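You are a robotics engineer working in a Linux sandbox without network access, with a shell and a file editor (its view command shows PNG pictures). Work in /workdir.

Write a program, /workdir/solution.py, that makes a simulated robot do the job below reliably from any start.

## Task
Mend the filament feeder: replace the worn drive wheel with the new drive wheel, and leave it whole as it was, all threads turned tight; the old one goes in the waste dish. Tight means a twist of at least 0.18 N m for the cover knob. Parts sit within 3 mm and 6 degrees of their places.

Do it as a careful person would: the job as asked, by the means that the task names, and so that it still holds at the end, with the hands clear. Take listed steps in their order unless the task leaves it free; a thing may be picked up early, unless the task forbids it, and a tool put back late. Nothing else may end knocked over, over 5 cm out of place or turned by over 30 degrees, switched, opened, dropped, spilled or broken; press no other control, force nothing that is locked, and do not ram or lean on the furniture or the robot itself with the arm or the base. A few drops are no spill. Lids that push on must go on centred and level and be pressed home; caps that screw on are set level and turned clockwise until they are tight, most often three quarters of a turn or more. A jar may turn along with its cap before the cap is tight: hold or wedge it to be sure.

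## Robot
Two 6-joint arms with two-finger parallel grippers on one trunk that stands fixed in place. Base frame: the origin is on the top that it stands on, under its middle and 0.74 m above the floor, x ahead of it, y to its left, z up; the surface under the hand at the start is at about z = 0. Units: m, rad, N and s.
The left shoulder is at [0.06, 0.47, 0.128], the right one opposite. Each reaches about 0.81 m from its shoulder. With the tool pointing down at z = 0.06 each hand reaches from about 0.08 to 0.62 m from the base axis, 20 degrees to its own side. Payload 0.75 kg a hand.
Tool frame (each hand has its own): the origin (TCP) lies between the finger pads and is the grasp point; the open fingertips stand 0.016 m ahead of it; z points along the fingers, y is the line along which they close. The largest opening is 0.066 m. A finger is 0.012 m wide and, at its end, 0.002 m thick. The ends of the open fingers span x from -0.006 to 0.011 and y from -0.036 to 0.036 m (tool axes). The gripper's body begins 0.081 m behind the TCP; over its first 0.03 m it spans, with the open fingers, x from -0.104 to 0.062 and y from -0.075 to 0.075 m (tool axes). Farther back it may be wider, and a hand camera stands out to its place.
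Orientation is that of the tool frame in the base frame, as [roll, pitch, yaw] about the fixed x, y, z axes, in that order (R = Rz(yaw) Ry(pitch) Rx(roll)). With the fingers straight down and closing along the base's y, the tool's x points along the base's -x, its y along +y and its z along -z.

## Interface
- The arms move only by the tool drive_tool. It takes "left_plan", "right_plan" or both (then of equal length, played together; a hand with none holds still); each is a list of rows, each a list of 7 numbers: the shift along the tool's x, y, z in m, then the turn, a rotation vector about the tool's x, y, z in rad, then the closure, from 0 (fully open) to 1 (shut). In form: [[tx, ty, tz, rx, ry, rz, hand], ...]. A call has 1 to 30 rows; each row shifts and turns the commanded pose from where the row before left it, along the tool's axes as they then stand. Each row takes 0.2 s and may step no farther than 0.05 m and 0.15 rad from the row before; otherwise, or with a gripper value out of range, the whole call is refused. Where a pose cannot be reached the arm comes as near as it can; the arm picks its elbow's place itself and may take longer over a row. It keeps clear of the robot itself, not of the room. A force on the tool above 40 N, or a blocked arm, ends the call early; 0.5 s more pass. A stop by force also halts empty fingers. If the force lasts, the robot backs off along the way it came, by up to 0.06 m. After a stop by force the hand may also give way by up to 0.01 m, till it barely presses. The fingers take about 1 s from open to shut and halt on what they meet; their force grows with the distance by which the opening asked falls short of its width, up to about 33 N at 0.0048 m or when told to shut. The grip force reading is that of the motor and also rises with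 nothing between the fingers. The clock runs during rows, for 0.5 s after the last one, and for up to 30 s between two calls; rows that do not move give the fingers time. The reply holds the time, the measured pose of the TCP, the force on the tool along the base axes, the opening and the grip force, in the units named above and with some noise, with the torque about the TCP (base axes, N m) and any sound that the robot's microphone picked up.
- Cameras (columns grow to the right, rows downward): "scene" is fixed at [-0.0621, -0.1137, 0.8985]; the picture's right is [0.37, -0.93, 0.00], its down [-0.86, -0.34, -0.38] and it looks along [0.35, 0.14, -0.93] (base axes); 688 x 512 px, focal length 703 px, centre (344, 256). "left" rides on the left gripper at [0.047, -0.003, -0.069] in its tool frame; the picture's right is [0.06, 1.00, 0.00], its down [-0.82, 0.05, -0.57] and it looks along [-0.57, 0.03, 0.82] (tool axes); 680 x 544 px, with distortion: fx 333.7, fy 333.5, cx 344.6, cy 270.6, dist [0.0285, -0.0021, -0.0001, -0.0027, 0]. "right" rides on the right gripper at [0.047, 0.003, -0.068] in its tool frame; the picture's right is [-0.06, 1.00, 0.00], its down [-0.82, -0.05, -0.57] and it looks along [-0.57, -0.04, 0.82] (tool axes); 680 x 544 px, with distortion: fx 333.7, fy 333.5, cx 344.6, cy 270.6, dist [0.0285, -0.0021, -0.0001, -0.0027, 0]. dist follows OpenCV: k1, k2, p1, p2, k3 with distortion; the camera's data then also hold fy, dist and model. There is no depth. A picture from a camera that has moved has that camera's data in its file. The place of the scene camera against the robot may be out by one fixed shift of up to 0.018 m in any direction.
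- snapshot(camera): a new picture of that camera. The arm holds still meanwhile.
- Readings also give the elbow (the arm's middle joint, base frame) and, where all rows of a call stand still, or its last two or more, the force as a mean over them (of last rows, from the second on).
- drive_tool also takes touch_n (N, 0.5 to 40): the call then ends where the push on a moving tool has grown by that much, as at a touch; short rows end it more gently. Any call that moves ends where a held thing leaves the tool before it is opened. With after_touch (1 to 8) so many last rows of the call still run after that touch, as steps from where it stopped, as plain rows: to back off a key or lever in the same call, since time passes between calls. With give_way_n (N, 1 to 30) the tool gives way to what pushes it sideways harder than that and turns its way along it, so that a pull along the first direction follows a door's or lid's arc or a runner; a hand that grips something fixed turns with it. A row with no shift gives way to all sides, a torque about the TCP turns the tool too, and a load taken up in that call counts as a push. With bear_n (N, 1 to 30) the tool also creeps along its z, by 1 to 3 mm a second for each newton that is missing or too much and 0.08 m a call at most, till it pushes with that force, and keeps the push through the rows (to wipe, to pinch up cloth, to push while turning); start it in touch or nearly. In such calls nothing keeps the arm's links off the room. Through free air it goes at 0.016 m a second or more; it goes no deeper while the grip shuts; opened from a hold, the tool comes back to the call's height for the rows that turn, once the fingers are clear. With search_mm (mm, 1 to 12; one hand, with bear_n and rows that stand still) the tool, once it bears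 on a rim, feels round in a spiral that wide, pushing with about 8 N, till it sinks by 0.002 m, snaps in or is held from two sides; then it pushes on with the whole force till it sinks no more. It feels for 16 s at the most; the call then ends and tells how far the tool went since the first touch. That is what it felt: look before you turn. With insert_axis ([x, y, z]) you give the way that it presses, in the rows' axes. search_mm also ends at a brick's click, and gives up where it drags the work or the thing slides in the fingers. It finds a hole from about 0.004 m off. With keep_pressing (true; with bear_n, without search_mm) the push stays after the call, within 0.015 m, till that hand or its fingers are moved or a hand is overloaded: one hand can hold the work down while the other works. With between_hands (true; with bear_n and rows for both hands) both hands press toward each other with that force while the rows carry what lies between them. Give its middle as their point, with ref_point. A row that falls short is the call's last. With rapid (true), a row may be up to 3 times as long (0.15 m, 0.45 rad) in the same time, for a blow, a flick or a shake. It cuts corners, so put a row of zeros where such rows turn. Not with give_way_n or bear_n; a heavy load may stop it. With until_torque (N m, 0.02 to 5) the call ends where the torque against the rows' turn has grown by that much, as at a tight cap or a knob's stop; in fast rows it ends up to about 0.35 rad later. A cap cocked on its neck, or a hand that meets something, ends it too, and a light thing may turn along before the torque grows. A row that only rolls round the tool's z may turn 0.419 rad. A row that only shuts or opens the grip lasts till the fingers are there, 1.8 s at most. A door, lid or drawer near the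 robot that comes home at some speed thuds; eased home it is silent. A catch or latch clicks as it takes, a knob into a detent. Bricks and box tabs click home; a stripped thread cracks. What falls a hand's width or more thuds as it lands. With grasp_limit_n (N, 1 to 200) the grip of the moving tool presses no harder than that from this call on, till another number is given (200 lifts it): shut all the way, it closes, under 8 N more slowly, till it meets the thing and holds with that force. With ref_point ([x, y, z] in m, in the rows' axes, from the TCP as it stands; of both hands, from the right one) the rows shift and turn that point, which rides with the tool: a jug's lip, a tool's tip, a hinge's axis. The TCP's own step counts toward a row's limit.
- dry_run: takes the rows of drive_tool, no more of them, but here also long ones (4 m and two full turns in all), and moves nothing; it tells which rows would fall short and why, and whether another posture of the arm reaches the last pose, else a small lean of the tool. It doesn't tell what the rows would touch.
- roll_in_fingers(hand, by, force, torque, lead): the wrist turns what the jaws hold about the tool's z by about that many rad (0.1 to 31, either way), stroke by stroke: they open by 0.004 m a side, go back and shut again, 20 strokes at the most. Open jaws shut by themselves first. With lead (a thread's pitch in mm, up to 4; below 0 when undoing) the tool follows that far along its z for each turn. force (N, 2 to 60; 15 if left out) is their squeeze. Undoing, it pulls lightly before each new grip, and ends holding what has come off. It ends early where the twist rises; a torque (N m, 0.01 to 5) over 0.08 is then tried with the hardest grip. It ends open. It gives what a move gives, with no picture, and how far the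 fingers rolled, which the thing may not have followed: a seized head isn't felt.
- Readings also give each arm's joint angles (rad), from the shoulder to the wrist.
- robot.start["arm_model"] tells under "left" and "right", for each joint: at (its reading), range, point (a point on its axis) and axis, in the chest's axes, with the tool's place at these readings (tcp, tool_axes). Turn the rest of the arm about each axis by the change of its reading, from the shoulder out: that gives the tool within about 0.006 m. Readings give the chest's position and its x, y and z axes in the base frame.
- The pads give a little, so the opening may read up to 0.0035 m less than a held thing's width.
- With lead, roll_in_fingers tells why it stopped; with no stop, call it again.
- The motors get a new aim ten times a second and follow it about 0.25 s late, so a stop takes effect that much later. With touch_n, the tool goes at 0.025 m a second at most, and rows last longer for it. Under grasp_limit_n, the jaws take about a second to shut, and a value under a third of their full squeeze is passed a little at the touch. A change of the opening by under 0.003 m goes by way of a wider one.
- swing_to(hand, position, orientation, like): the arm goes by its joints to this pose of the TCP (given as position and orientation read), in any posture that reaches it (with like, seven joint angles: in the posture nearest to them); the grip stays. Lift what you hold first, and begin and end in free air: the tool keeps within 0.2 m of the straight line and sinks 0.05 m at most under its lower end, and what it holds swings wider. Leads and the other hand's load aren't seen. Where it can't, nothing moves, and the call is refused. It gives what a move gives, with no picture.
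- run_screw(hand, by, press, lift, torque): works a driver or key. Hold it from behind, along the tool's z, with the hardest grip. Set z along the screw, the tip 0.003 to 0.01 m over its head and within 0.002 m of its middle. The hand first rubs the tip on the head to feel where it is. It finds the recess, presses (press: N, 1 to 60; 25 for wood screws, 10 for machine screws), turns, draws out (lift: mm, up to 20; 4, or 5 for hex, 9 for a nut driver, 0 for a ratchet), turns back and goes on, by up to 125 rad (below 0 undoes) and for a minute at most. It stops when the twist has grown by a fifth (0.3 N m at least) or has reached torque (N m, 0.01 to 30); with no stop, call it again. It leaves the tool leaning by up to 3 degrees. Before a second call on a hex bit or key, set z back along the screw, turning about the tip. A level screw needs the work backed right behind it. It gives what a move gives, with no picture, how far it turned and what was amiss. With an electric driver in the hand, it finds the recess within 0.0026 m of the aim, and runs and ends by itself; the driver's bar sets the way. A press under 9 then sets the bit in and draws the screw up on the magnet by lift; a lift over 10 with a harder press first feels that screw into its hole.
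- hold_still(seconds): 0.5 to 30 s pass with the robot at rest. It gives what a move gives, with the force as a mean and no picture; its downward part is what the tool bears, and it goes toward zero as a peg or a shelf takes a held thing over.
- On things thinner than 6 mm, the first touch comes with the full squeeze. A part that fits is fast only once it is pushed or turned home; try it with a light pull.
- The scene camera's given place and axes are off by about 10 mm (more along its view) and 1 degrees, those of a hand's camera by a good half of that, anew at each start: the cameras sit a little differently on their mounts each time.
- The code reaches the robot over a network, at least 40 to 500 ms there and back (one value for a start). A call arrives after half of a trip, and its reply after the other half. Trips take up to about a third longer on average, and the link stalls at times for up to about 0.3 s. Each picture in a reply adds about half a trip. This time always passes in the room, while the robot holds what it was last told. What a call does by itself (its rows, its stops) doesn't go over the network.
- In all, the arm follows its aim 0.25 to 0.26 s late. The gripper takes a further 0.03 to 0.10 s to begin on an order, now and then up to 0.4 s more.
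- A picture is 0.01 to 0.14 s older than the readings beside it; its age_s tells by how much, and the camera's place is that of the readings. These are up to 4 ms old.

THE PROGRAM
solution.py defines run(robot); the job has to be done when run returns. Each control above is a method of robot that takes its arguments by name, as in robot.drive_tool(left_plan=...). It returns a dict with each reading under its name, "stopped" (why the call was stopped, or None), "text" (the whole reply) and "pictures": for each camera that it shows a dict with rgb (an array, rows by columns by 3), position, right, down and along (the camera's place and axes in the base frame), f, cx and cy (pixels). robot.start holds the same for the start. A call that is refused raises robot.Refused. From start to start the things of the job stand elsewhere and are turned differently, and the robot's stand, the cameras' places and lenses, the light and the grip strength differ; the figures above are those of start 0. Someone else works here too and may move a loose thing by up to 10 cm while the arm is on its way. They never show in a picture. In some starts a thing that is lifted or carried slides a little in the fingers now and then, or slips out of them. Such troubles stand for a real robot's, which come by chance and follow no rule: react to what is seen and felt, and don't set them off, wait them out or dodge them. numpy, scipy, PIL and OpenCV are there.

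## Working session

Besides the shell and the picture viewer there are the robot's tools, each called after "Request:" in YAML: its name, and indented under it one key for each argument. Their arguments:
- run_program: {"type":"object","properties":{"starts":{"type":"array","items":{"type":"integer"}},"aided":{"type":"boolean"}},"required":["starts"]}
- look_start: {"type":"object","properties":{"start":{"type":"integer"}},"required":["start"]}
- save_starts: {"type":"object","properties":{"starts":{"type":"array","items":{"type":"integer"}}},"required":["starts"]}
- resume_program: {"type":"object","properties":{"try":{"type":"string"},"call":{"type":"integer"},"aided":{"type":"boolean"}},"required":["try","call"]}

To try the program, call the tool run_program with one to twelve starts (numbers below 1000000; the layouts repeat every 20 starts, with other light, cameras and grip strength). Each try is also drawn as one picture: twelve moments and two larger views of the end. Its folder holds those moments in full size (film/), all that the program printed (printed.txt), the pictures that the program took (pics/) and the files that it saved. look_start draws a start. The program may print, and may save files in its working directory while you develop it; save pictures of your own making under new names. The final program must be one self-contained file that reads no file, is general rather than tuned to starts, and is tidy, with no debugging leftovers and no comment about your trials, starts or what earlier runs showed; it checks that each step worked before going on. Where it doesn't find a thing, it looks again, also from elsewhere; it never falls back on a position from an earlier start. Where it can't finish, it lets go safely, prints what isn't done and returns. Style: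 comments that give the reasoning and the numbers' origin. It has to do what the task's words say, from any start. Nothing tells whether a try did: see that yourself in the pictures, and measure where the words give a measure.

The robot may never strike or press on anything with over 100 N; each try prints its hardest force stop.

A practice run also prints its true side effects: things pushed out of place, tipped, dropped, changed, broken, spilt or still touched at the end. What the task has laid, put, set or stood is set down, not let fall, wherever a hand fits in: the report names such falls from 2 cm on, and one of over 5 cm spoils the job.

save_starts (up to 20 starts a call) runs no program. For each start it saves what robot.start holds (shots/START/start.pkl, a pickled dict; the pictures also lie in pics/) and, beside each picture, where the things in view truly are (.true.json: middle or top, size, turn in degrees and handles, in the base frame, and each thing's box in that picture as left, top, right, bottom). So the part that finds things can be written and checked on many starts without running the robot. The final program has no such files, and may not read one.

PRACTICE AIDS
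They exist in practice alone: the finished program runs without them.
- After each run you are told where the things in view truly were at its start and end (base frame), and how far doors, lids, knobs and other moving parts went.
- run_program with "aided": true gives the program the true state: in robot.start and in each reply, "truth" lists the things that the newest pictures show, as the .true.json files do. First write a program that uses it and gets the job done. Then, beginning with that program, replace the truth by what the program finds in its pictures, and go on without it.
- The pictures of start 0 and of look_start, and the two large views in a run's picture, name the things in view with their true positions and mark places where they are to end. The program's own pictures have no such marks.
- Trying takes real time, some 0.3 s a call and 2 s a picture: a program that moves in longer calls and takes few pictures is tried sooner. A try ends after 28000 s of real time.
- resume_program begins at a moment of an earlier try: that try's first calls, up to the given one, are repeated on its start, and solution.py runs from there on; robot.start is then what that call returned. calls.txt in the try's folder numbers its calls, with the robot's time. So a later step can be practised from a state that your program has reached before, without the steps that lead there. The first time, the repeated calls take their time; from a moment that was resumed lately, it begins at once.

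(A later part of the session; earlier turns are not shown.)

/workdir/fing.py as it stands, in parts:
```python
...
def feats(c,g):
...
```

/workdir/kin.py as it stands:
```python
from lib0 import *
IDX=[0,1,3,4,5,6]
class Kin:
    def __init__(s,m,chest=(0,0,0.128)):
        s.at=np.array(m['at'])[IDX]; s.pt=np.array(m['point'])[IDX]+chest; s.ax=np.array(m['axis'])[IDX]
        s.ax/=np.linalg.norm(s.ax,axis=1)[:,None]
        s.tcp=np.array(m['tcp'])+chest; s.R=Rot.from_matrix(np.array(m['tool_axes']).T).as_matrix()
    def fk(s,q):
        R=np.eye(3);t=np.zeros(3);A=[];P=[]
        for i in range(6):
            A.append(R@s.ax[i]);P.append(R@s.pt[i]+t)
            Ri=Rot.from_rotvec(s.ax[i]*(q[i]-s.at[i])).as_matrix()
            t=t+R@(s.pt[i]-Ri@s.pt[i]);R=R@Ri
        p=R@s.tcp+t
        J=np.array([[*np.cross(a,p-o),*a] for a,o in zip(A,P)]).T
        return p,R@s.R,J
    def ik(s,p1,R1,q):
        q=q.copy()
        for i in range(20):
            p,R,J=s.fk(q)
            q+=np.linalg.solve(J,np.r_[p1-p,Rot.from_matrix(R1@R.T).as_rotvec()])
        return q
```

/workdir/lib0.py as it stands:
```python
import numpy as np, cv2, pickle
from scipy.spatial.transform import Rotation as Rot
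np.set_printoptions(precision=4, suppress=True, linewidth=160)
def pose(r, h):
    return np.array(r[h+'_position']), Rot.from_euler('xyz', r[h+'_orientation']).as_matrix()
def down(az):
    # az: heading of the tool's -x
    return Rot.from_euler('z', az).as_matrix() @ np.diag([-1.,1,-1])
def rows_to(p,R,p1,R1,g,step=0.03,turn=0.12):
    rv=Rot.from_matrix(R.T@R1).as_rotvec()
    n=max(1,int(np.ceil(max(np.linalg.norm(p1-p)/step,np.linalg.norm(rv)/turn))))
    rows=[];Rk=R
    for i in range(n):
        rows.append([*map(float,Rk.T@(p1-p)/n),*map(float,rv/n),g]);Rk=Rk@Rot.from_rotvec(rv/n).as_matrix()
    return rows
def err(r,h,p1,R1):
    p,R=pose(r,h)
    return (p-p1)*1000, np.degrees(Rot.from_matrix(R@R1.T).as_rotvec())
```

View /workdir/my/a.png

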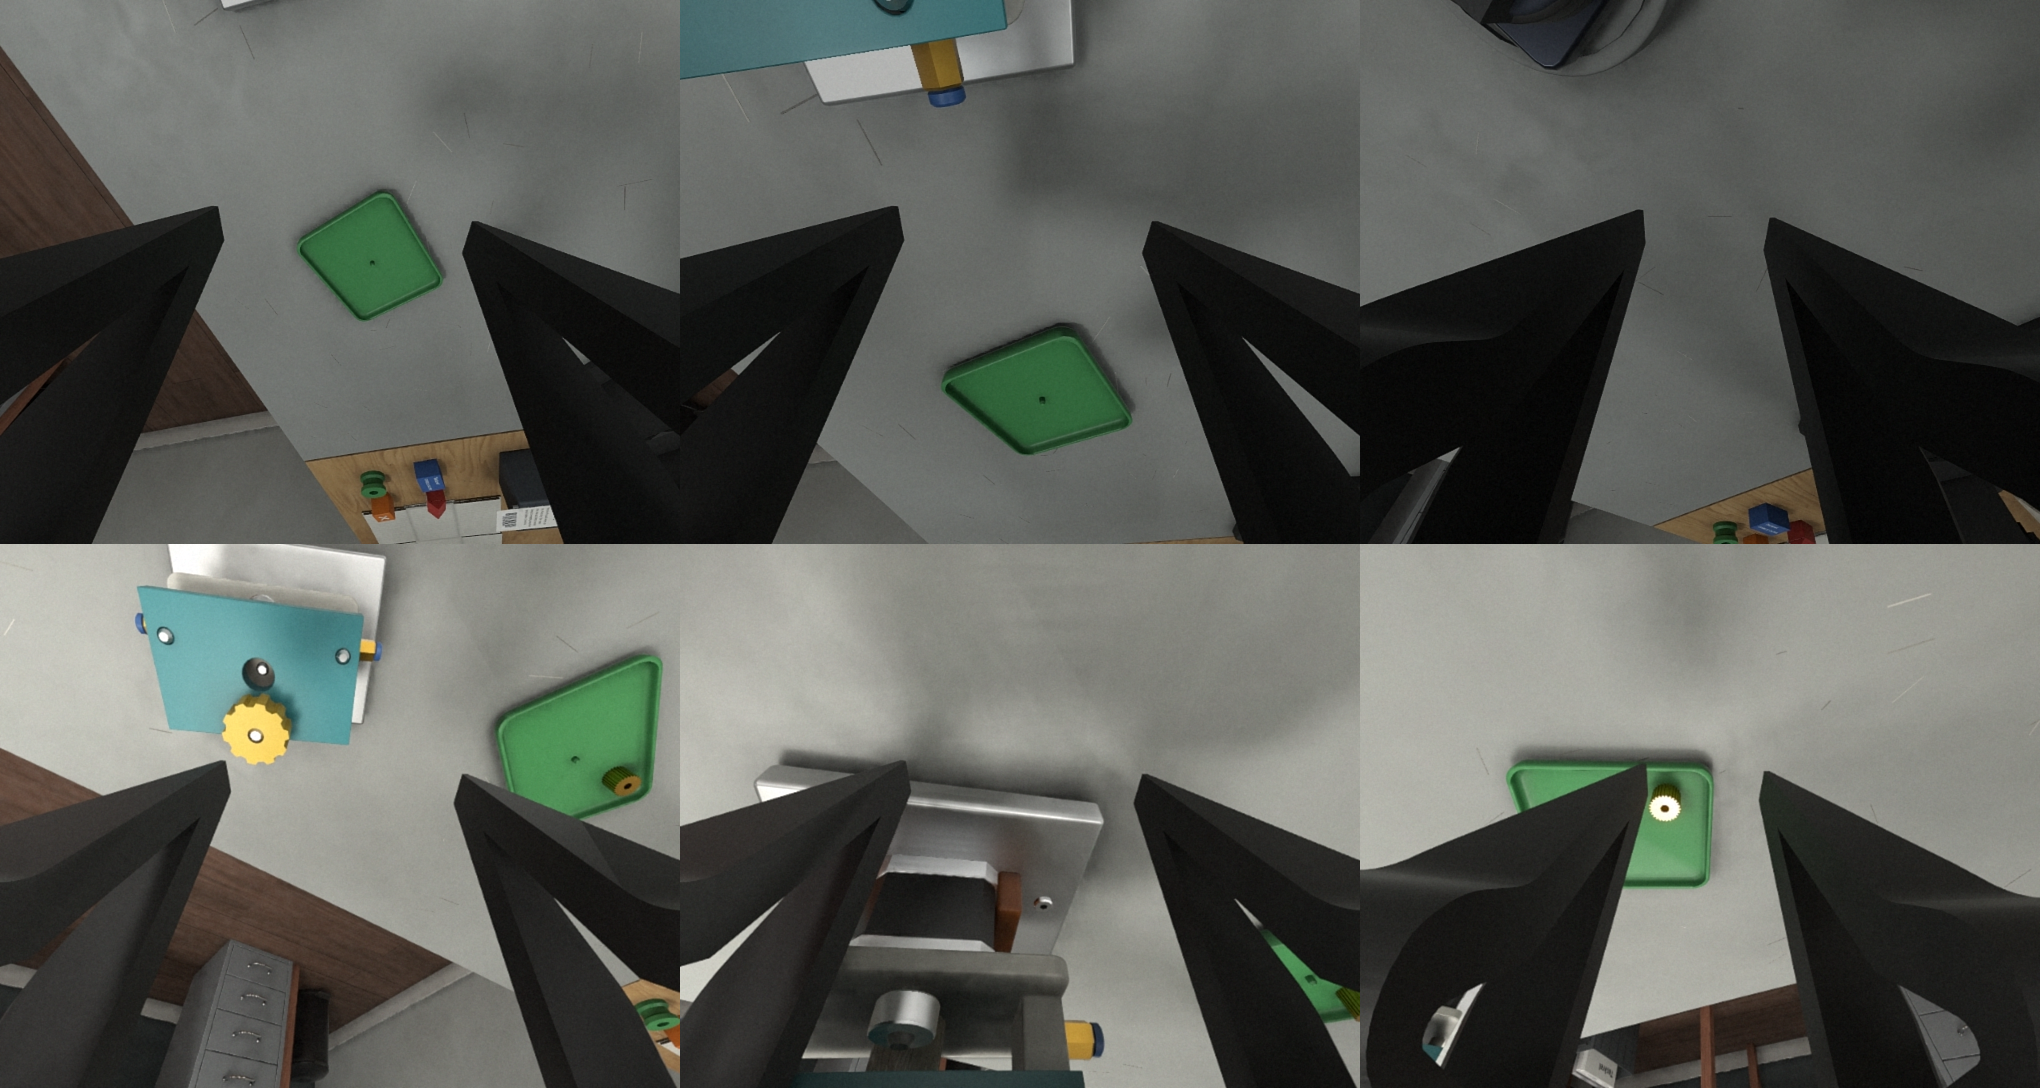

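```bash
cd /workdir
cat > vis.py <<'EOF'
from lib0 import *
from scipy.ndimage import map_coordinates
def frame(R=None,p=(0,0,0)):
    T=np.eye(4); T[:3,3]=p
    if R is not None: T[:3,:3]=R
    return T
inv=np.linalg.inv
def app(T,P): return np.asarray(P)@T[:3,:3].T+T[:3,3]
def twist(x): return frame(Rot.from_rotvec(x[3:]).as_matrix(),x[:3])
class View:
    def __init__(s,pic):
        s.rgb=pic['rgb']; s.img=cv2.GaussianBlur(pic['rgb'].astype(np.float32),(0,0),0.8)
        s.f=np.array([pic['f'],pic.get('fy',pic['f'])]); s.c=np.array([pic['cx'],pic['cy']]); s.dist=np.array(pic.get('dist',np.zeros(5)),float)
        s.T=frame(Rot.from_matrix(np.array([pic['right'],pic['down'],pic['along']]).T).as_matrix(),pic['position'])
    def px(s,P):
        x,y=P[...,0]/P[...,2],P[...,1]/P[...,2]; k1,k2,p1,p2,k3=s.dist; r=np.minimum(x*x+y*y,4); g=1+r*(k1+r*(k2+r*k3))
        return np.stack([x*g+2*p1*x*y+p2*(r+2*x*x),y*g+p1*(r+2*y*y)+2*p2*x*y],-1)*s.f+s.c
    def ray(s,uv):
        K=np.array([[s.f[0],0,s.c[0]],[0,s.f[1],s.c[1]],[0,0,1]])
        n=cv2.undistortPoints(np.asarray(uv,float).reshape(-1,1,2),K,s.dist).reshape(-1,2)
        return np.c_[n,np.ones(len(n))]
    def on_plane(s,uv,T,z):
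        "T: camera in the frame"
        d=s.ray(uv)@T[:3,:3].T
        return T[:3,3]+d*((z-T[2,3])/d[:,2])[:,None]
def sample(img,X):
    return cv2.remap(img,X[...,0].astype(np.float32),X[...,1].astype(np.float32),cv2.INTER_CUBIC,borderMode=cv2.BORDER_REPLICATE)
def seg(a,b,step=0.0015):
    a,b=np.array(a,float),np.array(b,float);L=np.linalg.norm(b-a);n=max(3,int(L/step))
    return a+((np.arange(n)+.5)/n)[:,None]*(b-a),np.tile((b-a)/L,(n,1))
def circ(c,r,n=24,a0=0,a1=2*np.pi):
    a=a0+(np.arange(n)+.5)/n*(a1-a0)
    return np.array(c)+r*np.c_[np.cos(a),np.sin(a),0*a],np.c_[-np.sin(a),np.cos(a),0*a]
def join(parts): return np.vstack([p[0] for p in parts]),np.vstack([p[1] for p in parts])
def teal(img):
    r,g,b=img[...,0],img[...,1],img[...,2]
    return (np.minimum(g,b*1.15)-r)/(g+15)
def box_edges(lo,hi,eye,silhouette=False):
    lo,hi=np.array(lo),np.array(hi);out=[]
    for a in range(3):
        b,c=(a+1)%3,(a+2)%3
        for sb in(0,1):
            for sc in(0,1):
                vb=eye[b]>hi[b] if sb else eye[b]<lo[b]; vc=eye[c]>hi[c] if sc else eye[c]<lo[c]
                if (vb!=vc) if silhouette else (vb or vc):
                    p=lo.copy();p[b]=(lo,hi)[sb][b];p[c]=(lo,hi)[sc][c];q=p.copy();q[a]=hi[a];out.append(seg(p,q))
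    return out
def find_edges(v,T,P,D,w,img=None):
    Q=app(T,P);uv=v.px(Q);t=v.px(Q+1e-4*D@T[:3,:3].T)-uv;t/=np.linalg.norm(t,axis=1)[:,None]+1e-12
    n=np.c_[t[:,1],-t[:,0]];s=np.arange(-w-1,w+1.01,.5)
    X=uv[:,None]+s[None,:,None]*n[:,None]
    im=v.img if img is None else img
    prof=sum(sample(im,X+k*t[:,None]) for k in(-1.5,0,1.5))/3
    if prof.ndim==2: prof=prof[...,None]
    g=np.linalg.norm(prof[:,2:]-prof[:,:-2],axis=2); s=s[1:-1]
    peak=(g[:,1:-1]>=g[:,:-2])&(g[:,1:-1]>g[:,2:])
    k=(peak*g[:,1:-1]*np.exp(-.5*(s[1:-1]/w)**2)).argmax(1)+1;i=np.arange(len(P))
    y0,y1,y2=g[i,k-1],g[i,k],g[i,k+1]
    o=s[k]+.5*np.clip(.5*(y0-y2)/(y0-2*y1+y2-1e-9),-1,1)
    H,W=v.img.shape[:2]
    ok=peak[i,k-1]&(Q[:,2]>.01)&(uv[:,0]>3)&(uv[:,0]<W-4)&(uv[:,1]>3)&(uv[:,1]<H-4)
    return uv,n,o,y1*ok
def fit(v,T,model,widths,img=None,gmin=6,sig=(.02,.02,.02,.3,.3,.3)):
    T0=T.copy();x=np.zeros(6);sig=np.array(sig)
    for w in widths:
        P,D=model(inv(T)[:3,3]);uv,n,o,g=find_edges(v,T,P,D,w,img);ok=g>gmin
        P,n,tgt=P[ok],n[ok],(uv+o[:,None]*n)[ok]
        for it in range(4):
            f=lambda x:((v.px(app(T0@twist(x),P))-tgt)*n).sum(1)
            r=f(x);J=np.array([(f(x+1e-6*e)-r)/1e-6 for e in np.eye(6)]).T
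            wt=1/(1+(r/max(.5,w/(3+it)))**2)**2
            x=x-np.linalg.solve(J.T@(J*wt[:,None])+np.diag(1/sig**2),J.T@(wt*r)+x/sig**2)
        T=T0@twist(x)
    r=f(x)
    return T,dict(n=len(ok),good=int((abs(r)<1).sum()),rms=float(np.sqrt(np.mean(np.minimum(abs(r),1.5)**2))),pts=tgt,r=r)
def draw(v,T,P,im=None,k=2,col=(0,0,255)):
    if im is None: im=cv2.resize(v.rgb[...,::-1].copy(),None,fx=k,fy=k,interpolation=cv2.INTER_CUBIC)
    Q=app(T,P)
    for u in v.px(Q[Q[:,2]>.005]): cv2.circle(im,tuple(np.round((u+.5)*k-.5).astype(int).tolist()),1 if k>2 else 0,col,-1)
    return im
CLO,CHI=(-.04,-.027,.078),(.04,.025,.086)
def cover_fit(v,T):
    "T: feeder in camera, first guess"
    t=teal(v.img);m=(t>.25).astype(np.uint8)
    n,lab,st,cen=cv2.connectedComponentsWithStats(m);k=1+st[1:,4].argmax()
    hull=cv2.convexHull(cv2.findNonZero((lab==k).astype(np.uint8)));M=cv2.moments(hull);c=np.array([M['m10'],M['m01']])/M['m00']
    C=np.array([[x,y,z] for x in(-.04,.04) for y in(-.027,.025) for z in(.078,.086)])
    for i in range(3):
        M2=cv2.moments(cv2.convexHull(v.px(app(T,C)).astype(np.float32)));c2=np.array([M2['m10'],M2['m01']])/M2['m00']
        o=app(T,C.mean(0));T=frame(None,(v.ray(c)[0]-v.ray(c2)[0])*o[2])@T
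    sil=lambda e:join(box_edges(CLO,CHI,e,True))
    T,info=fit(v,T,sil,(20,12,8,4),img=np.clip(t,0,.4).astype(np.float32),gmin=.03)
    T,info=fit(v,T,lambda e:join(box_edges(CLO,CHI,e,True)),(3,2,2))
    return T,info
EOF
cat > an2.py <<'EOF'
from vis import *
import fing,sys
from scipy.ndimage import gaussian_filter
m,f,log=pickle.load(open('runs/005_start19/log.pkl','rb'))
F=frame(Rot.from_euler('z',f['yaw'],degrees=True).as_matrix(),[*f['centre'][:2],0])
Ts=[];ims=[]
for l in log[:21]:
    v=View(l['pic']);T,info=cover_fit(v,inv(v.T)@F);Ts.append(T)
    E=v.T@T@inv(F)
    cam=F@inv(T)
    print(l['tag'],info['n'],info['good'],round(info['rms'],2),'cam true-read',(cam[:3,3]-v.T[:3,3])*1000,np.degrees(Rot.from_matrix(cam[:3,:3]@v.T[:3,:3].T).as_rotvec()))
    ims.append(draw(v,T,join(box_edges(CLO,CHI,inv(T)[:3,3]))[0])[:640,300:1100])
cv2.imwrite('my/a.png',np.vstack([np.hstack(ims[:2]),np.hstack(ims[4:6])]))
# roll axis
A=[];b=[]
for i in range(7):
  for j in range(i):
    D=Ts[i]@inv(Ts[j]); rv=Rot.from_matrix(D[:3,:3]).as_rotvec()
    if np.linalg.norm(rv)>.9: print(rv/np.linalg.norm(rv),np.linalg.norm(rv))
l=log[22];c=l['pic'];g=gaussian_filter(c['rgb'].astype(float).mean(2),.8);Ft=fing.feats(c,g);print(Ft)
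pickle.dump(Ts,open('my/Ts.pkl','wb'))
EOF
python3 an2.py
```

```text
roll 184 169 0.14 cam true-read [-0.1065  8.3837 -1.2922] [ 1.0914 -0.0392 -3.4807]
roll 184 165 0.21 cam true-read [ 1.3058  8.3111 -1.7301] [ 0.8379 -0.3965 -3.3328]
roll 184 167 0.23 cam true-read [ 0.4153  8.2136 -0.8236] [ 1.0273 -0.0075 -3.4994]
roll 184 144 0.43 cam true-read [-3.572   7.8493 -2.7187] [ 0.8505 -0.7406 -3.3897]
roll 184 142 0.52 cam true-read [-3.9914  5.1975 -2.3634] [ 1.1516 -0.3075 -3.4231]
roll 184 160 0.39 cam true-read [-4.7923  0.8992 -4.2686] [ 1.9117 -0.2517 -3.3655]
roll 184 128 0.33 cam true-read [-3.8849 -2.753  -3.2865] [ 2.1897 -0.1509 -3.3803]
z 184 168 0.19 cam true-read [ 0.5408  7.6822 -0.4426] [ 1.0395  0.0346 -3.5548]
z 184 168 0.21 cam true-read [ 0.2154  8.1781 -0.8575] [ 1.0864 -0.0413 -3.5046]
z 184 166 0.28 cam true-read [ 1.2062  7.1562 -0.2844] [ 1.054  -0.0418 -3.6655]
z 184 151 0.32 cam true-read [1.2488 6.9831 0.5343] [ 1.2583  0.0626 -3.7246]
z 184 144 0.31 cam true-read [ 0.6235  7.2497 -0.9322] [ 1.0658 -0.2829 -3.6701]
z 184 150 0.36 cam true-read [1.3562 7.2993 0.1809] [ 1.1216 -0.0308 -3.7143]
xy 184 129 0.15 cam true-read [ 1.0703  6.9171 -0.5326] [ 1.1178 -0.1599 -3.6886]
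xy 184 141 0.37 cam true-read [ 1.1498  7.1547 -0.0183] [ 1.1505  0.006  -3.7744]
xy 184 161 0.29 cam true-read [ 0.9328  7.5441 -0.8758] [ 0.9615 -0.2861 -3.7267]
xy 184 165 0.33 cam true-read [1.1987 6.5824 0.8403] [ 1.4897 -0.0124 -3.6778]
xy 184 131 0.33 cam true-read [ 1.2143  7.2569 -0.4528] [ 1.0941 -0.0976 -3.8214]
xy 184 151 0.39 cam true-read [ 1.1264  7.2591 -0.4538] [ 1.0905 -0.1864 -3.7102]
xy 184 165 0.28 cam true-read [ 0.4091  7.3144 -1.1252] [ 1.0287 -0.3017 -3.5128]
xy 184 149 0.36 cam true-read [ 0.5604  7.1046 -0.7173] [ 0.9666 -0.2729 -3.6401]
[-0.0009 -0.578   0.816 ] 0.9923923668359578
[ 0.0015 -0.5767  0.8169] 0.9870610447853889
[-0.0068 -0.5768  0.8168] 1.4853118241197463
[ 0.0078 -0.5748  0.8182] 0.9975704344480408
[-0.0041 -0.5889  0.8082] 1.4933569867908085
[-0.0123 -0.5868  0.8097] 1.9915252613602732
[-0.0002 -0.5866  0.8099] 1.503835083979284
[-0.0095 -0.5992  0.8006] 0.9993396268518254
[-0.0006 -0.5896  0.8077] 1.9880864384084844
[-0.0089 -0.5897  0.8075] 2.4862036028682355
[ 0.0019 -0.5872  0.8094] 1.9985832617247217
[-0.0011 -0.5967  0.8025] 1.4939928659432649
[ 0.0114 -0.5978  0.8016] 1.0012358529712952
[(array([-0.3558, -0.1679]), array([-0.3392, -0.0694]), array([0.3005, 0.9538, 0.2671]), array([0.9295, 0.3688, 0.3409]), 0.925914466381073), (array([ 0.3522, -0.1285]), array([ 0.3247, -0.0359]), array([-0.3827,  0.9239,  0.2535]), array([-0.9531,  0.3028,  0.3204]), 0.994275689125061)]
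```

View /workdir/my/a.png

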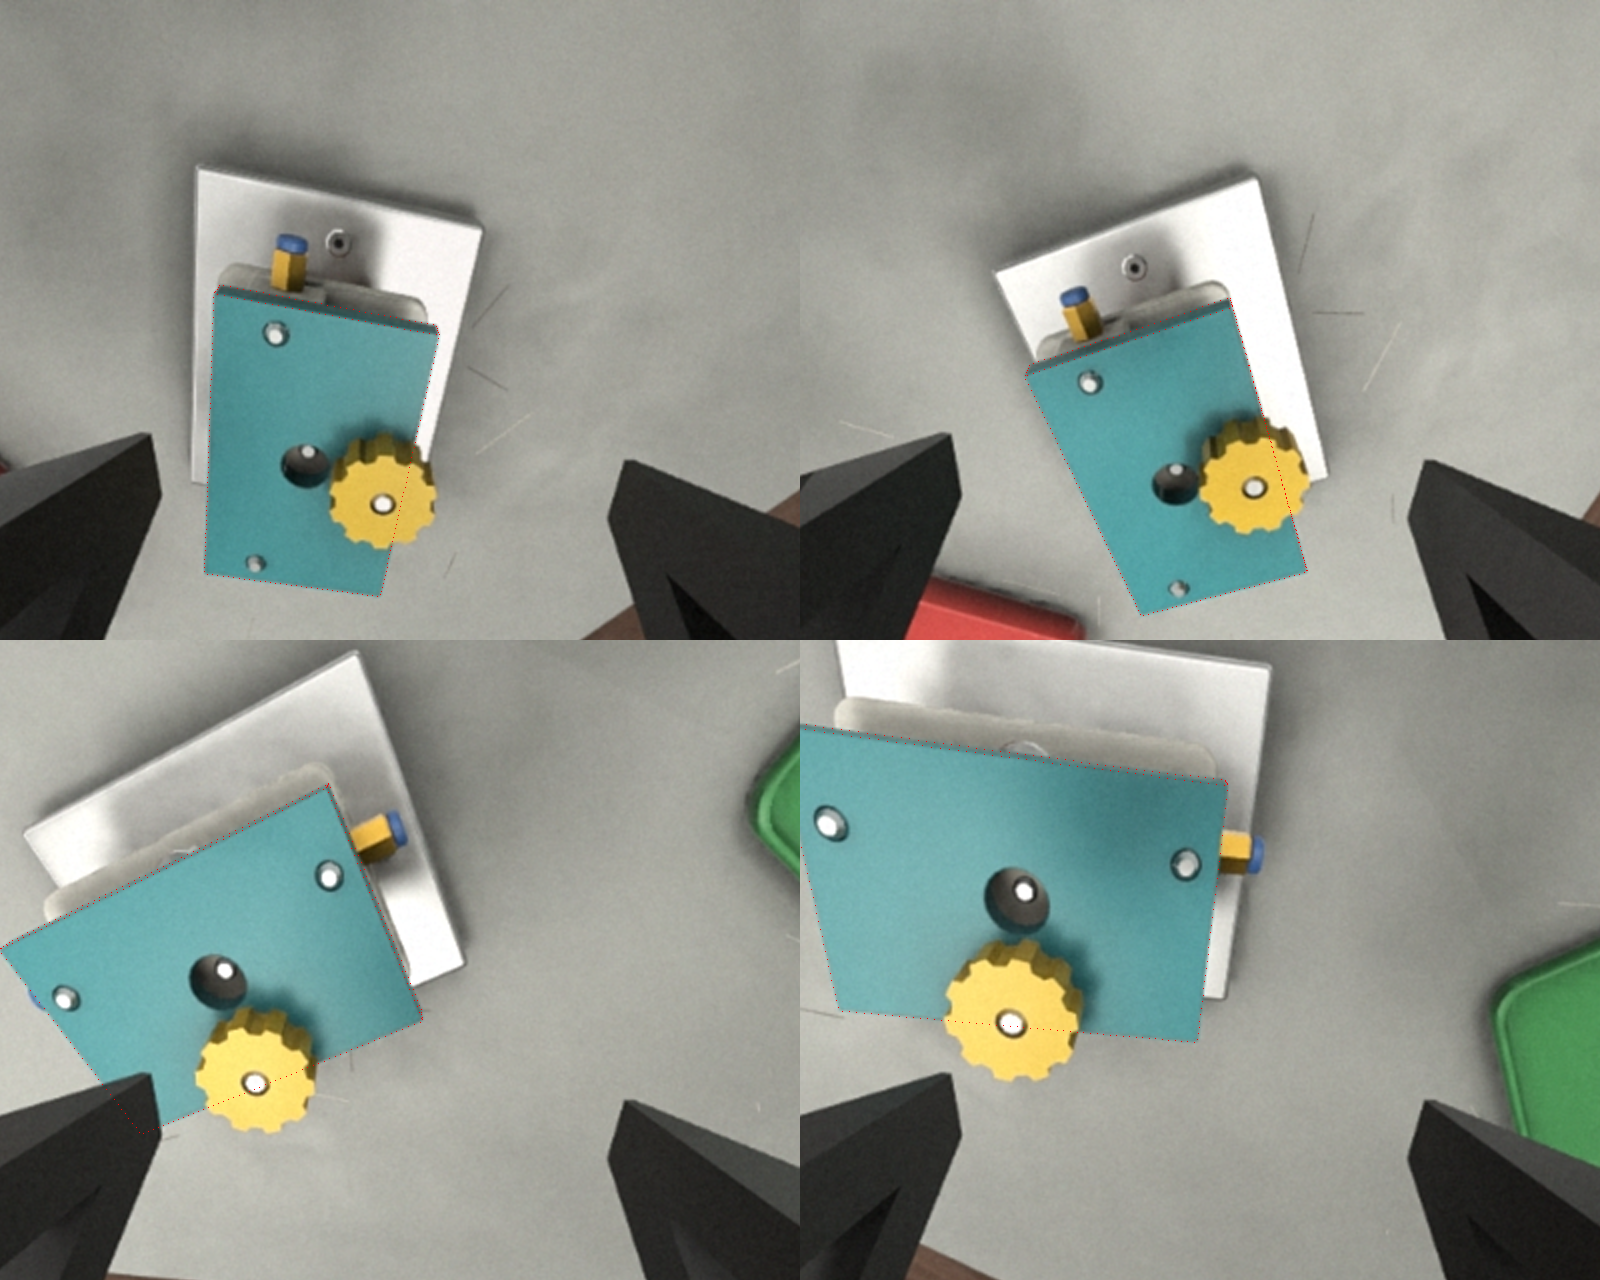

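```bash
cd /workdir; cat > an3.py <<'EOF'
from vis import *
from scipy.optimize import least_squares
m,f,log=pickle.load(open('runs/005_start19/log.pkl','rb'));Ts=pickle.load(open('my/Ts.pkl','rb'))
F=frame(Rot.from_euler('z',f['yaw'],degrees=True).as_matrix(),[*f['centre'][:2],0])
V=[View(l['pic']) for l in log[:21]]
Rc=Rot.from_matrix(np.array([[0.06,0.9982,0],[-0.8171,0.049,-0.5744],[-0.574,0.0345,0.818]]).T).as_matrix()
X0=frame(Rc,[0.047,-0.003,-0.069])
C=np.array([[x,y,z] for x in(-.04,.04) for y in(-.027,.025) for z in(.078,.086)])
Tr=[v.T@inv(X0) for v in V]
print(np.array([Tr[i][:3,3]-pose(log[i]['r'],'left')[0] for i in range(21)]).T*1000)
for sel in (range(7),range(21)):
    def res(x):
        X=frame(None,x[:3])@frame(None,X0[:3,3])@twist(np.r_[0,0,0,x[3:6]])@frame(Rc);W=F@twist(x[6:])
        return np.r_[np.concatenate([(V[i].px(app(inv(Tr[i]@X)@W,C))-V[i].px(app(Ts[i],C))).ravel() for i in sel]),x[2]*1000,x[5]*100]
    o=least_squares(res,np.zeros(12));print(o.x[:3]*1000,np.degrees(o.x[3:6]),o.x[6:9]*1000,np.degrees(o.x[9:]),np.std(o.fun))
    print(o.fun[:-2].reshape(-1,8,2).mean(1).T.round(1))
# triangulate bright tips
def tri(P0,rad):
    A=np.zeros((3,3));b=np.zeros(3);obs=[]
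    for v,T in zip(V,Ts):
        u=v.px(app(T,P0));x,y=np.round(u).astype(int);w=v.img[y-rad:y+rad+1,x-rad:x+rad+1]
        s=w.min(2);mk=s>(s.max()+np.percentile(s,40))/2
        n,lab,st,cen=cv2.connectedComponentsWithStats(mk.astype(np.uint8));k=1+st[1:,4].argmax();c=cen[k]+(x-rad,y-rad)
        Ti=inv(T);d=Ti[:3,:3]@v.ray(c)[0];d/=np.linalg.norm(d);M=np.eye(3)-np.outer(d,d);A+=M;b+=M@Ti[:3,3];obs.append((c,st[k,4],np.linalg.norm(Ti[:3,3]-P0)))
    P=np.linalg.solve(A,b);print(P*1000,np.std([v.px(app(T,P))-o[0] for v,T,o in zip(V,Ts,obs)]),'dia',np.median([2*np.sqrt(o[1]/np.pi)*o[2]/333 for o in obs]))
for P0 in([.033,.0105,.087],[-.033,.0105,.087],[0,0,.08],[0,-.02,.099]): tri(np.array(P0),9)
# rectified top
v,T=V[11],Ts[11]
gx,gy=np.meshgrid(np.arange(-.045,.045,.0001),np.arange(.03,-.04,-.0001))
out=[]
for i,z in((11,.086),(11,.099)):
    im=sample(V[i].rgb,V[i].px(app(Ts[i],np.dstack([gx,gy,gx*0+z]))))[...,::-1].copy()
    im[::100,::4]=0;im[::4,50::100]=0;out.append(im)
cv2.imwrite('my/a.png',np.hstack(out))
EOF
python3 an3.py
```

```text
[[ 0.6943  0.292   0.236  -0.172  -0.2291 -0.0598  0.195   0.4149 -0.0321  0.3125  0.4336  0.6662  0.0872  0.1709  0.4867  0.313   0.5354  0.4522  0.4309
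   0.1655  0.6296]
 [ 0.3632  0.2416  0.5628  0.4992  0.5518  0.0925  0.5334  0.4934  0.6576  0.4544  0.3268  0.0961  0.2143  0.4056  0.5919  0.5984  0.6393  0.4475  0.1624
   0.6887  0.4817]
 [ 0.1743  0.0522 -0.1491 -0.1378 -0.1849  0.9377 -0.1018 -0.1636  0.0606 -0.1652 -0.3432  0.247  -0.4434  0.131  -0.0055 -0.0403 -0.3026 -0.0554  0.032
   0.035  -0.0253]]
[ 5.6629  0.3272 -0.1411] [ 0.1495 -0.5715  0.109 ] [-7.287   2.9122  3.6005] [0.6372 1.3507 3.3062] 0.716019996377843
[[-0.3 -0.6 -0.3  0.3 -0.   1.1 -0.4]
 [-1.1 -0.1  0.4  0.8  1.  -0.  -0.8]]
[-0.6569  0.0793 -1.4071] [-0.9568  1.5648  2.7155] [-3.6848  3.463   0.7743] [ 0.268  -0.7714  0.896 ] 1.0479140404095897
[[-0.3 -0.7 -0.1  0.4 -0.1  1.2 -0.8 -0.4 -0.1  0.2  0.   0.1  0.5  0.1 -0.1  0.4 -0.2 -0.8  0.1  0.5 -0.4]
 [-2.  -1.8 -0.8  0.   0.4 -1.  -1.  -0.2 -1.1  1.3  0.9 -0.9  1.1  0.3  0.   0.8  1.2  0.2  0.8 -0.2  0.4]]
[33.7474 10.9542 86.5835] 1.0495701468122696 dia 0.0038999249094442373Traceback (most recent call last):
  File "/workdir/an3.py", line 26, in <module>
    for P0 in([.033,.0105,.087],[-.033,.0105,.087],[0,0,.08],[0,-.02,.099]): tri(np.array(P0),9)
                                                                             ~~~^^^^^^^^^^^^^^^^
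  File "/workdir/an3.py", line 22, in tri
    s=w.min(2);mk=s>(s.max()+np.percentile(s,40))/2
                     ~~~~~^^
    return umr_maximum(a, axis, None, out, keepdims, initial, where)
ValueError: zero-size array to reduction operation maximum which has no identity
```

View /workdir/my/a.png

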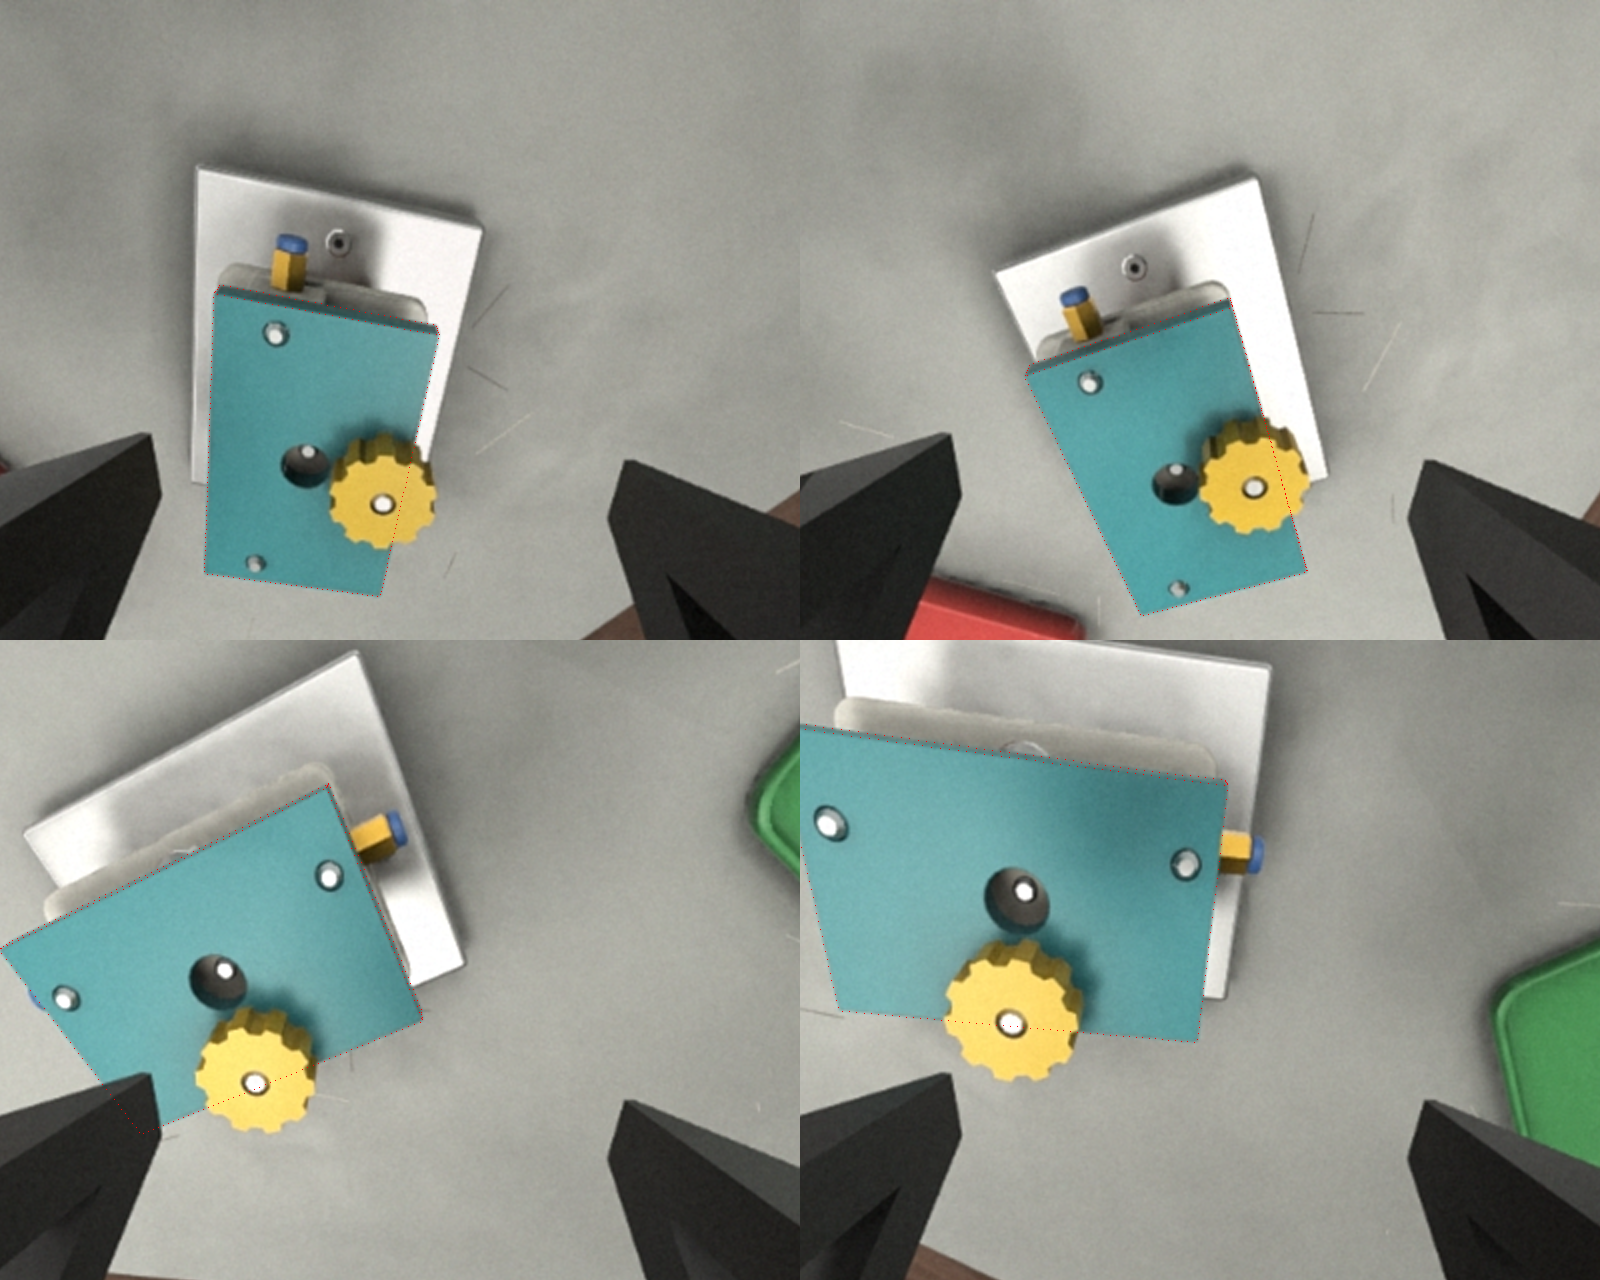

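```bash
cd /workdir; sed -i 's/        s=w.min(2);mk/        if w.size==0 or v is V[6]: obs.append(None);continue\n        s=w.min(2);mk/; s/in zip(V,Ts,obs)\]/in zip(V,Ts,obs) if o]/; s/for o in obs\]/for o in obs if o]/' an3.py; python3 an3.py | tail -4
cat lib0.py > solution.py; tail -n +2 kin.py >> solution.py; cat >> solution.py <<'EOF'
def run(robot):
    r=robot.start
    H=('left','right');K={h:Kin(r['arm_model'][h]) for h in H}
    cmd={h:pose(r,h) for h in H};log=[]
    rng=np.random.default_rng(1)
    def go(tg,tag,n=None):
        nonlocal r
        rows={h:rows_to(*cmd[h],*tg[h],0.0) for h in H};m=max(map(len,rows.values()))+1
        r=robot.drive_tool(**{h+'_plan':rows[h]+[[0]*7]*(m-len(rows[h])) for h in H})
        cmd.update(tg)
        log.append(dict(tag=tag,cmd=dict(cmd),r={k:v for k,v in r.items() if k not in('pictures','truth','text')}))
    sc=np.array([.008,.04,.025,.01,.012,.01])
    for tag,x in (('near',0.33),('far',0.53)):
        tg={'left':(np.array([x,0.22,0.10]),down(-0.6)),'right':(np.array([x,-0.22,0.10]),down(0.6))}
        go({h:(tg[h][0]+[0,0,.1],tg[h][1]) for h in H},'x');go(tg,'x')
        q0={h:K[h].ik(*tg[h],np.array(r[h+'_joint angles'])[IDX]) for h in H}
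        for i in range(110):
            go({h:K[h].fk(q0[h]+sc*rng.uniform(-1,1,6))[:2] for h in H},tag)
        for i in range(5): go(dict(cmd),tag+'rest')
    pickle.dump((robot.start['arm_model'],log),open('log.pkl','wb'))
EOF
```

```text
[33.7515 10.9523 86.5932] 1.075471990395194 dia 0.0038657114176319967
[-33.484   10.6872  87.2957] 2.1133900859542427 dia 0.003852074512314603
[ 0.1183  0.0815 77.3675] 0.4569766533788731 dia 0.003273253789536528
[ -0.0191 -20.5165  98.9613] 0.2609300156156641 dia 0.003592560935135849
```

View /workdir/my/a.png

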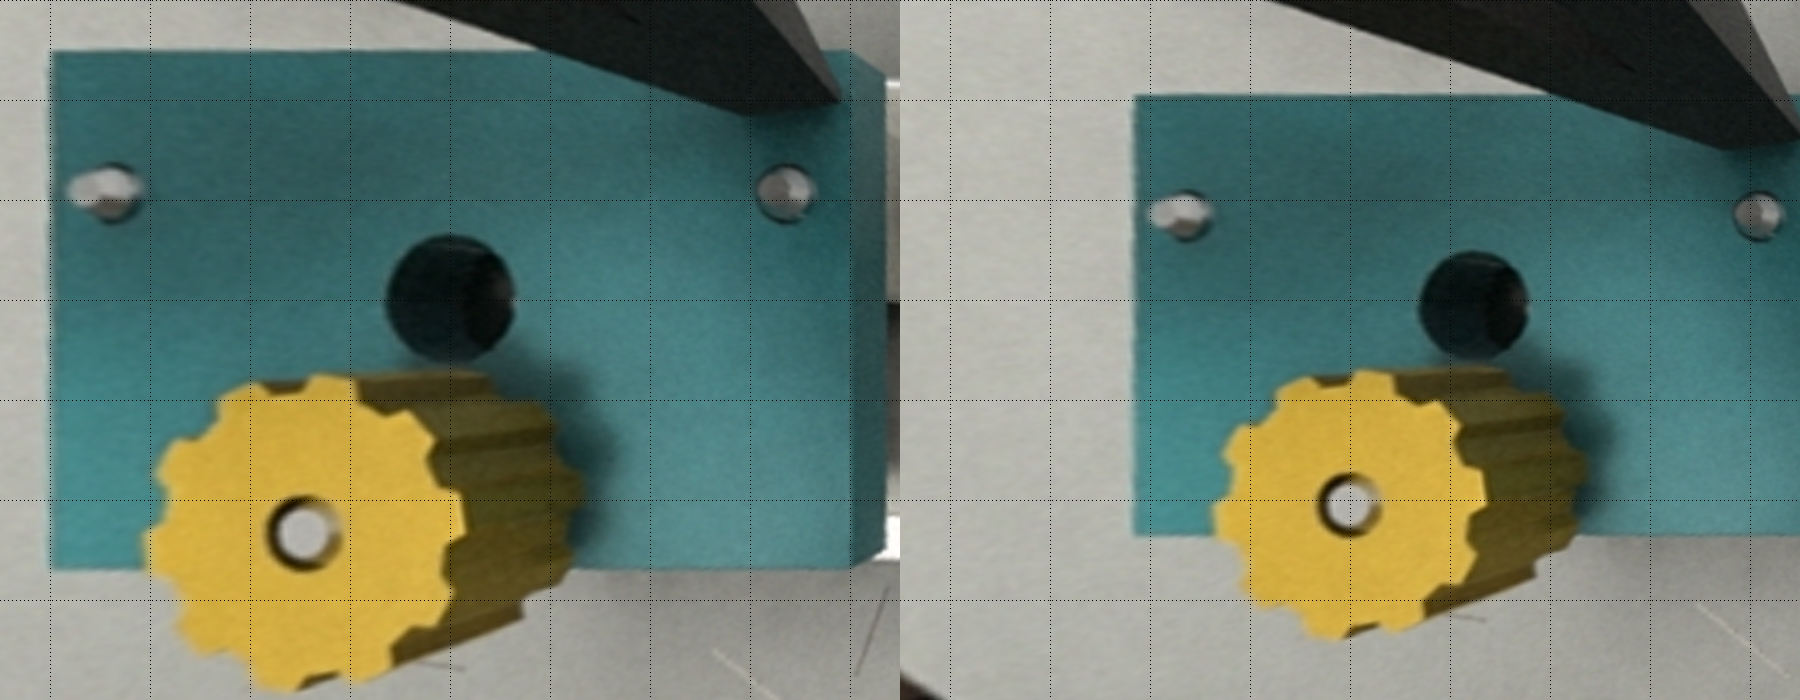

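Request:
run_program:
  starts: [2,4,5]

```text
start 2: the program ran to its end; ended at 265 s after 234 calls; force stops 0; side effects: none; picture: runs/006_start2/film.png
truly, at the start (base frame, m): filament feeder middle [0.209, -0.031, 0.05], turned 59.0 degrees; new drive wheel middle [0.064, 0.184, 0.008], turned 18.0 degrees; feeder cover middle [0.21, -0.031, 0.082], turned 59.0 degrees; cover knob middle [0.226, -0.042, 0.092], turned 59.0 degrees; worn drive wheel middle [0.209, -0.031, 0.068], turned 59.0 degrees; waste top [0.192, -0.23, 0.004], turned 87.0 degrees; waste dish middle [0.192, -0.23, 0.011], turned 87.0 degrees; spares dish middle [0.213, 0.242, 0.007], turned 97.0 degrees
truly, at the end (base frame, m): filament feeder middle [0.209, -0.031, 0.05], turned 59.0 degrees; new drive wheel middle [0.064, 0.184, 0.008], turned 18.0 degrees; feeder cover middle [0.21, -0.031, 0.082], turned 59.0 degrees; cover knob middle [0.226, -0.042, 0.092], turned 59.0 degrees; worn drive wheel middle [0.209, -0.031, 0.068], turned 59.0 degrees; waste top [0.192, -0.23, 0.004], turned 87.0 degrees; spares dish middle [0.213, 0.242, 0.007], turned 97.0 degrees; waste dish middle [0.192, -0.23, 0.011], turned 87.0 degrees

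start 4: the program ran to its end; ended at 322 s after 234 calls; force stops 0; side effects: none; picture: runs/006_start4/film.png
truly, at the start (base frame, m): filament feeder middle [0.148, 0.016, 0.05], turned 72.0 degrees; new drive wheel middle [0.15, -0.103, 0.008], turned 180.0 degrees; feeder cover middle [0.149, 0.015, 0.082], turned 72.0 degrees; cover knob middle [0.167, 0.009, 0.092], turned 72.0 degrees; worn drive wheel middle [0.148, 0.016, 0.068], turned 72.0 degrees; waste top [0.199, -0.28, 0.004], turned 56.0 degrees; waste dish middle [0.199, -0.28, 0.011], turned 56.0 degrees; spares dish middle [0.144, 0.183, 0.007], turned 62.0 degrees
truly, at the end (base frame, m): filament feeder middle [0.148, 0.016, 0.05], turned 72.0 degrees; new drive wheel middle [0.15, -0.103, 0.008], turned 180.0 degrees; feeder cover middle [0.149, 0.015, 0.082], turned 72.0 degrees; cover knob middle [0.167, 0.009, 0.092], turned 72.0 degrees; worn drive wheel middle [0.148, 0.016, 0.068], turned 72.0 degrees; waste top [0.199, -0.28, 0.004], turned 56.0 degrees; waste dish middle [0.199, -0.28, 0.011], turned 56.0 degrees; spares dish middle [0.144, 0.183, 0.007], turned 62.0 degrees

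start 5: the program ran to its end; ended at 236 s after 234 calls; force stops 0; side effects: none; picture: runs/006_start5/film.png
truly, at the start (base frame, m): filament feeder middle [0.173, 0.004, 0.05], turned -46.0 degrees; new drive wheel middle [0.289, 0.028, 0.008], turned -51.0 degrees; feeder cover middle [0.172, 0.003, 0.082], turned -46.0 degrees; cover knob middle [0.158, -0.01, 0.092], turned -46.0 degrees; worn drive wheel middle [0.173, 0.004, 0.068], turned -46.0 degrees; waste top [0.226, 0.223, 0.004], turned -111.0 degrees; waste dish middle [0.226, 0.223, 0.011], turned -111.0 degrees; spares dish middle [0.197, -0.247, 0.007], turned -53.0 degrees; cloth tray middle [0.388, 0.675, 0.013], turned -90.0 degrees
truly, at the end (base frame, m): filament feeder middle [0.173, 0.004, 0.05], turned -46.0 degrees; new drive wheel middle [0.289, 0.028, 0.008], turned -51.0 degrees; feeder cover middle [0.172, 0.003, 0.082], turned -46.0 degrees; cover knob middle [0.158, -0.01, 0.092], turned -46.0 degrees; worn drive wheel middle [0.173, 0.004, 0.068], turned -46.0 degrees; waste top [0.226, 0.223, 0.004], turned -111.0 degrees; waste dish middle [0.226, 0.223, 0.011], turned -111.0 degrees; spares dish middle [0.197, -0.247, 0.007], turned -53.0 degrees
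```

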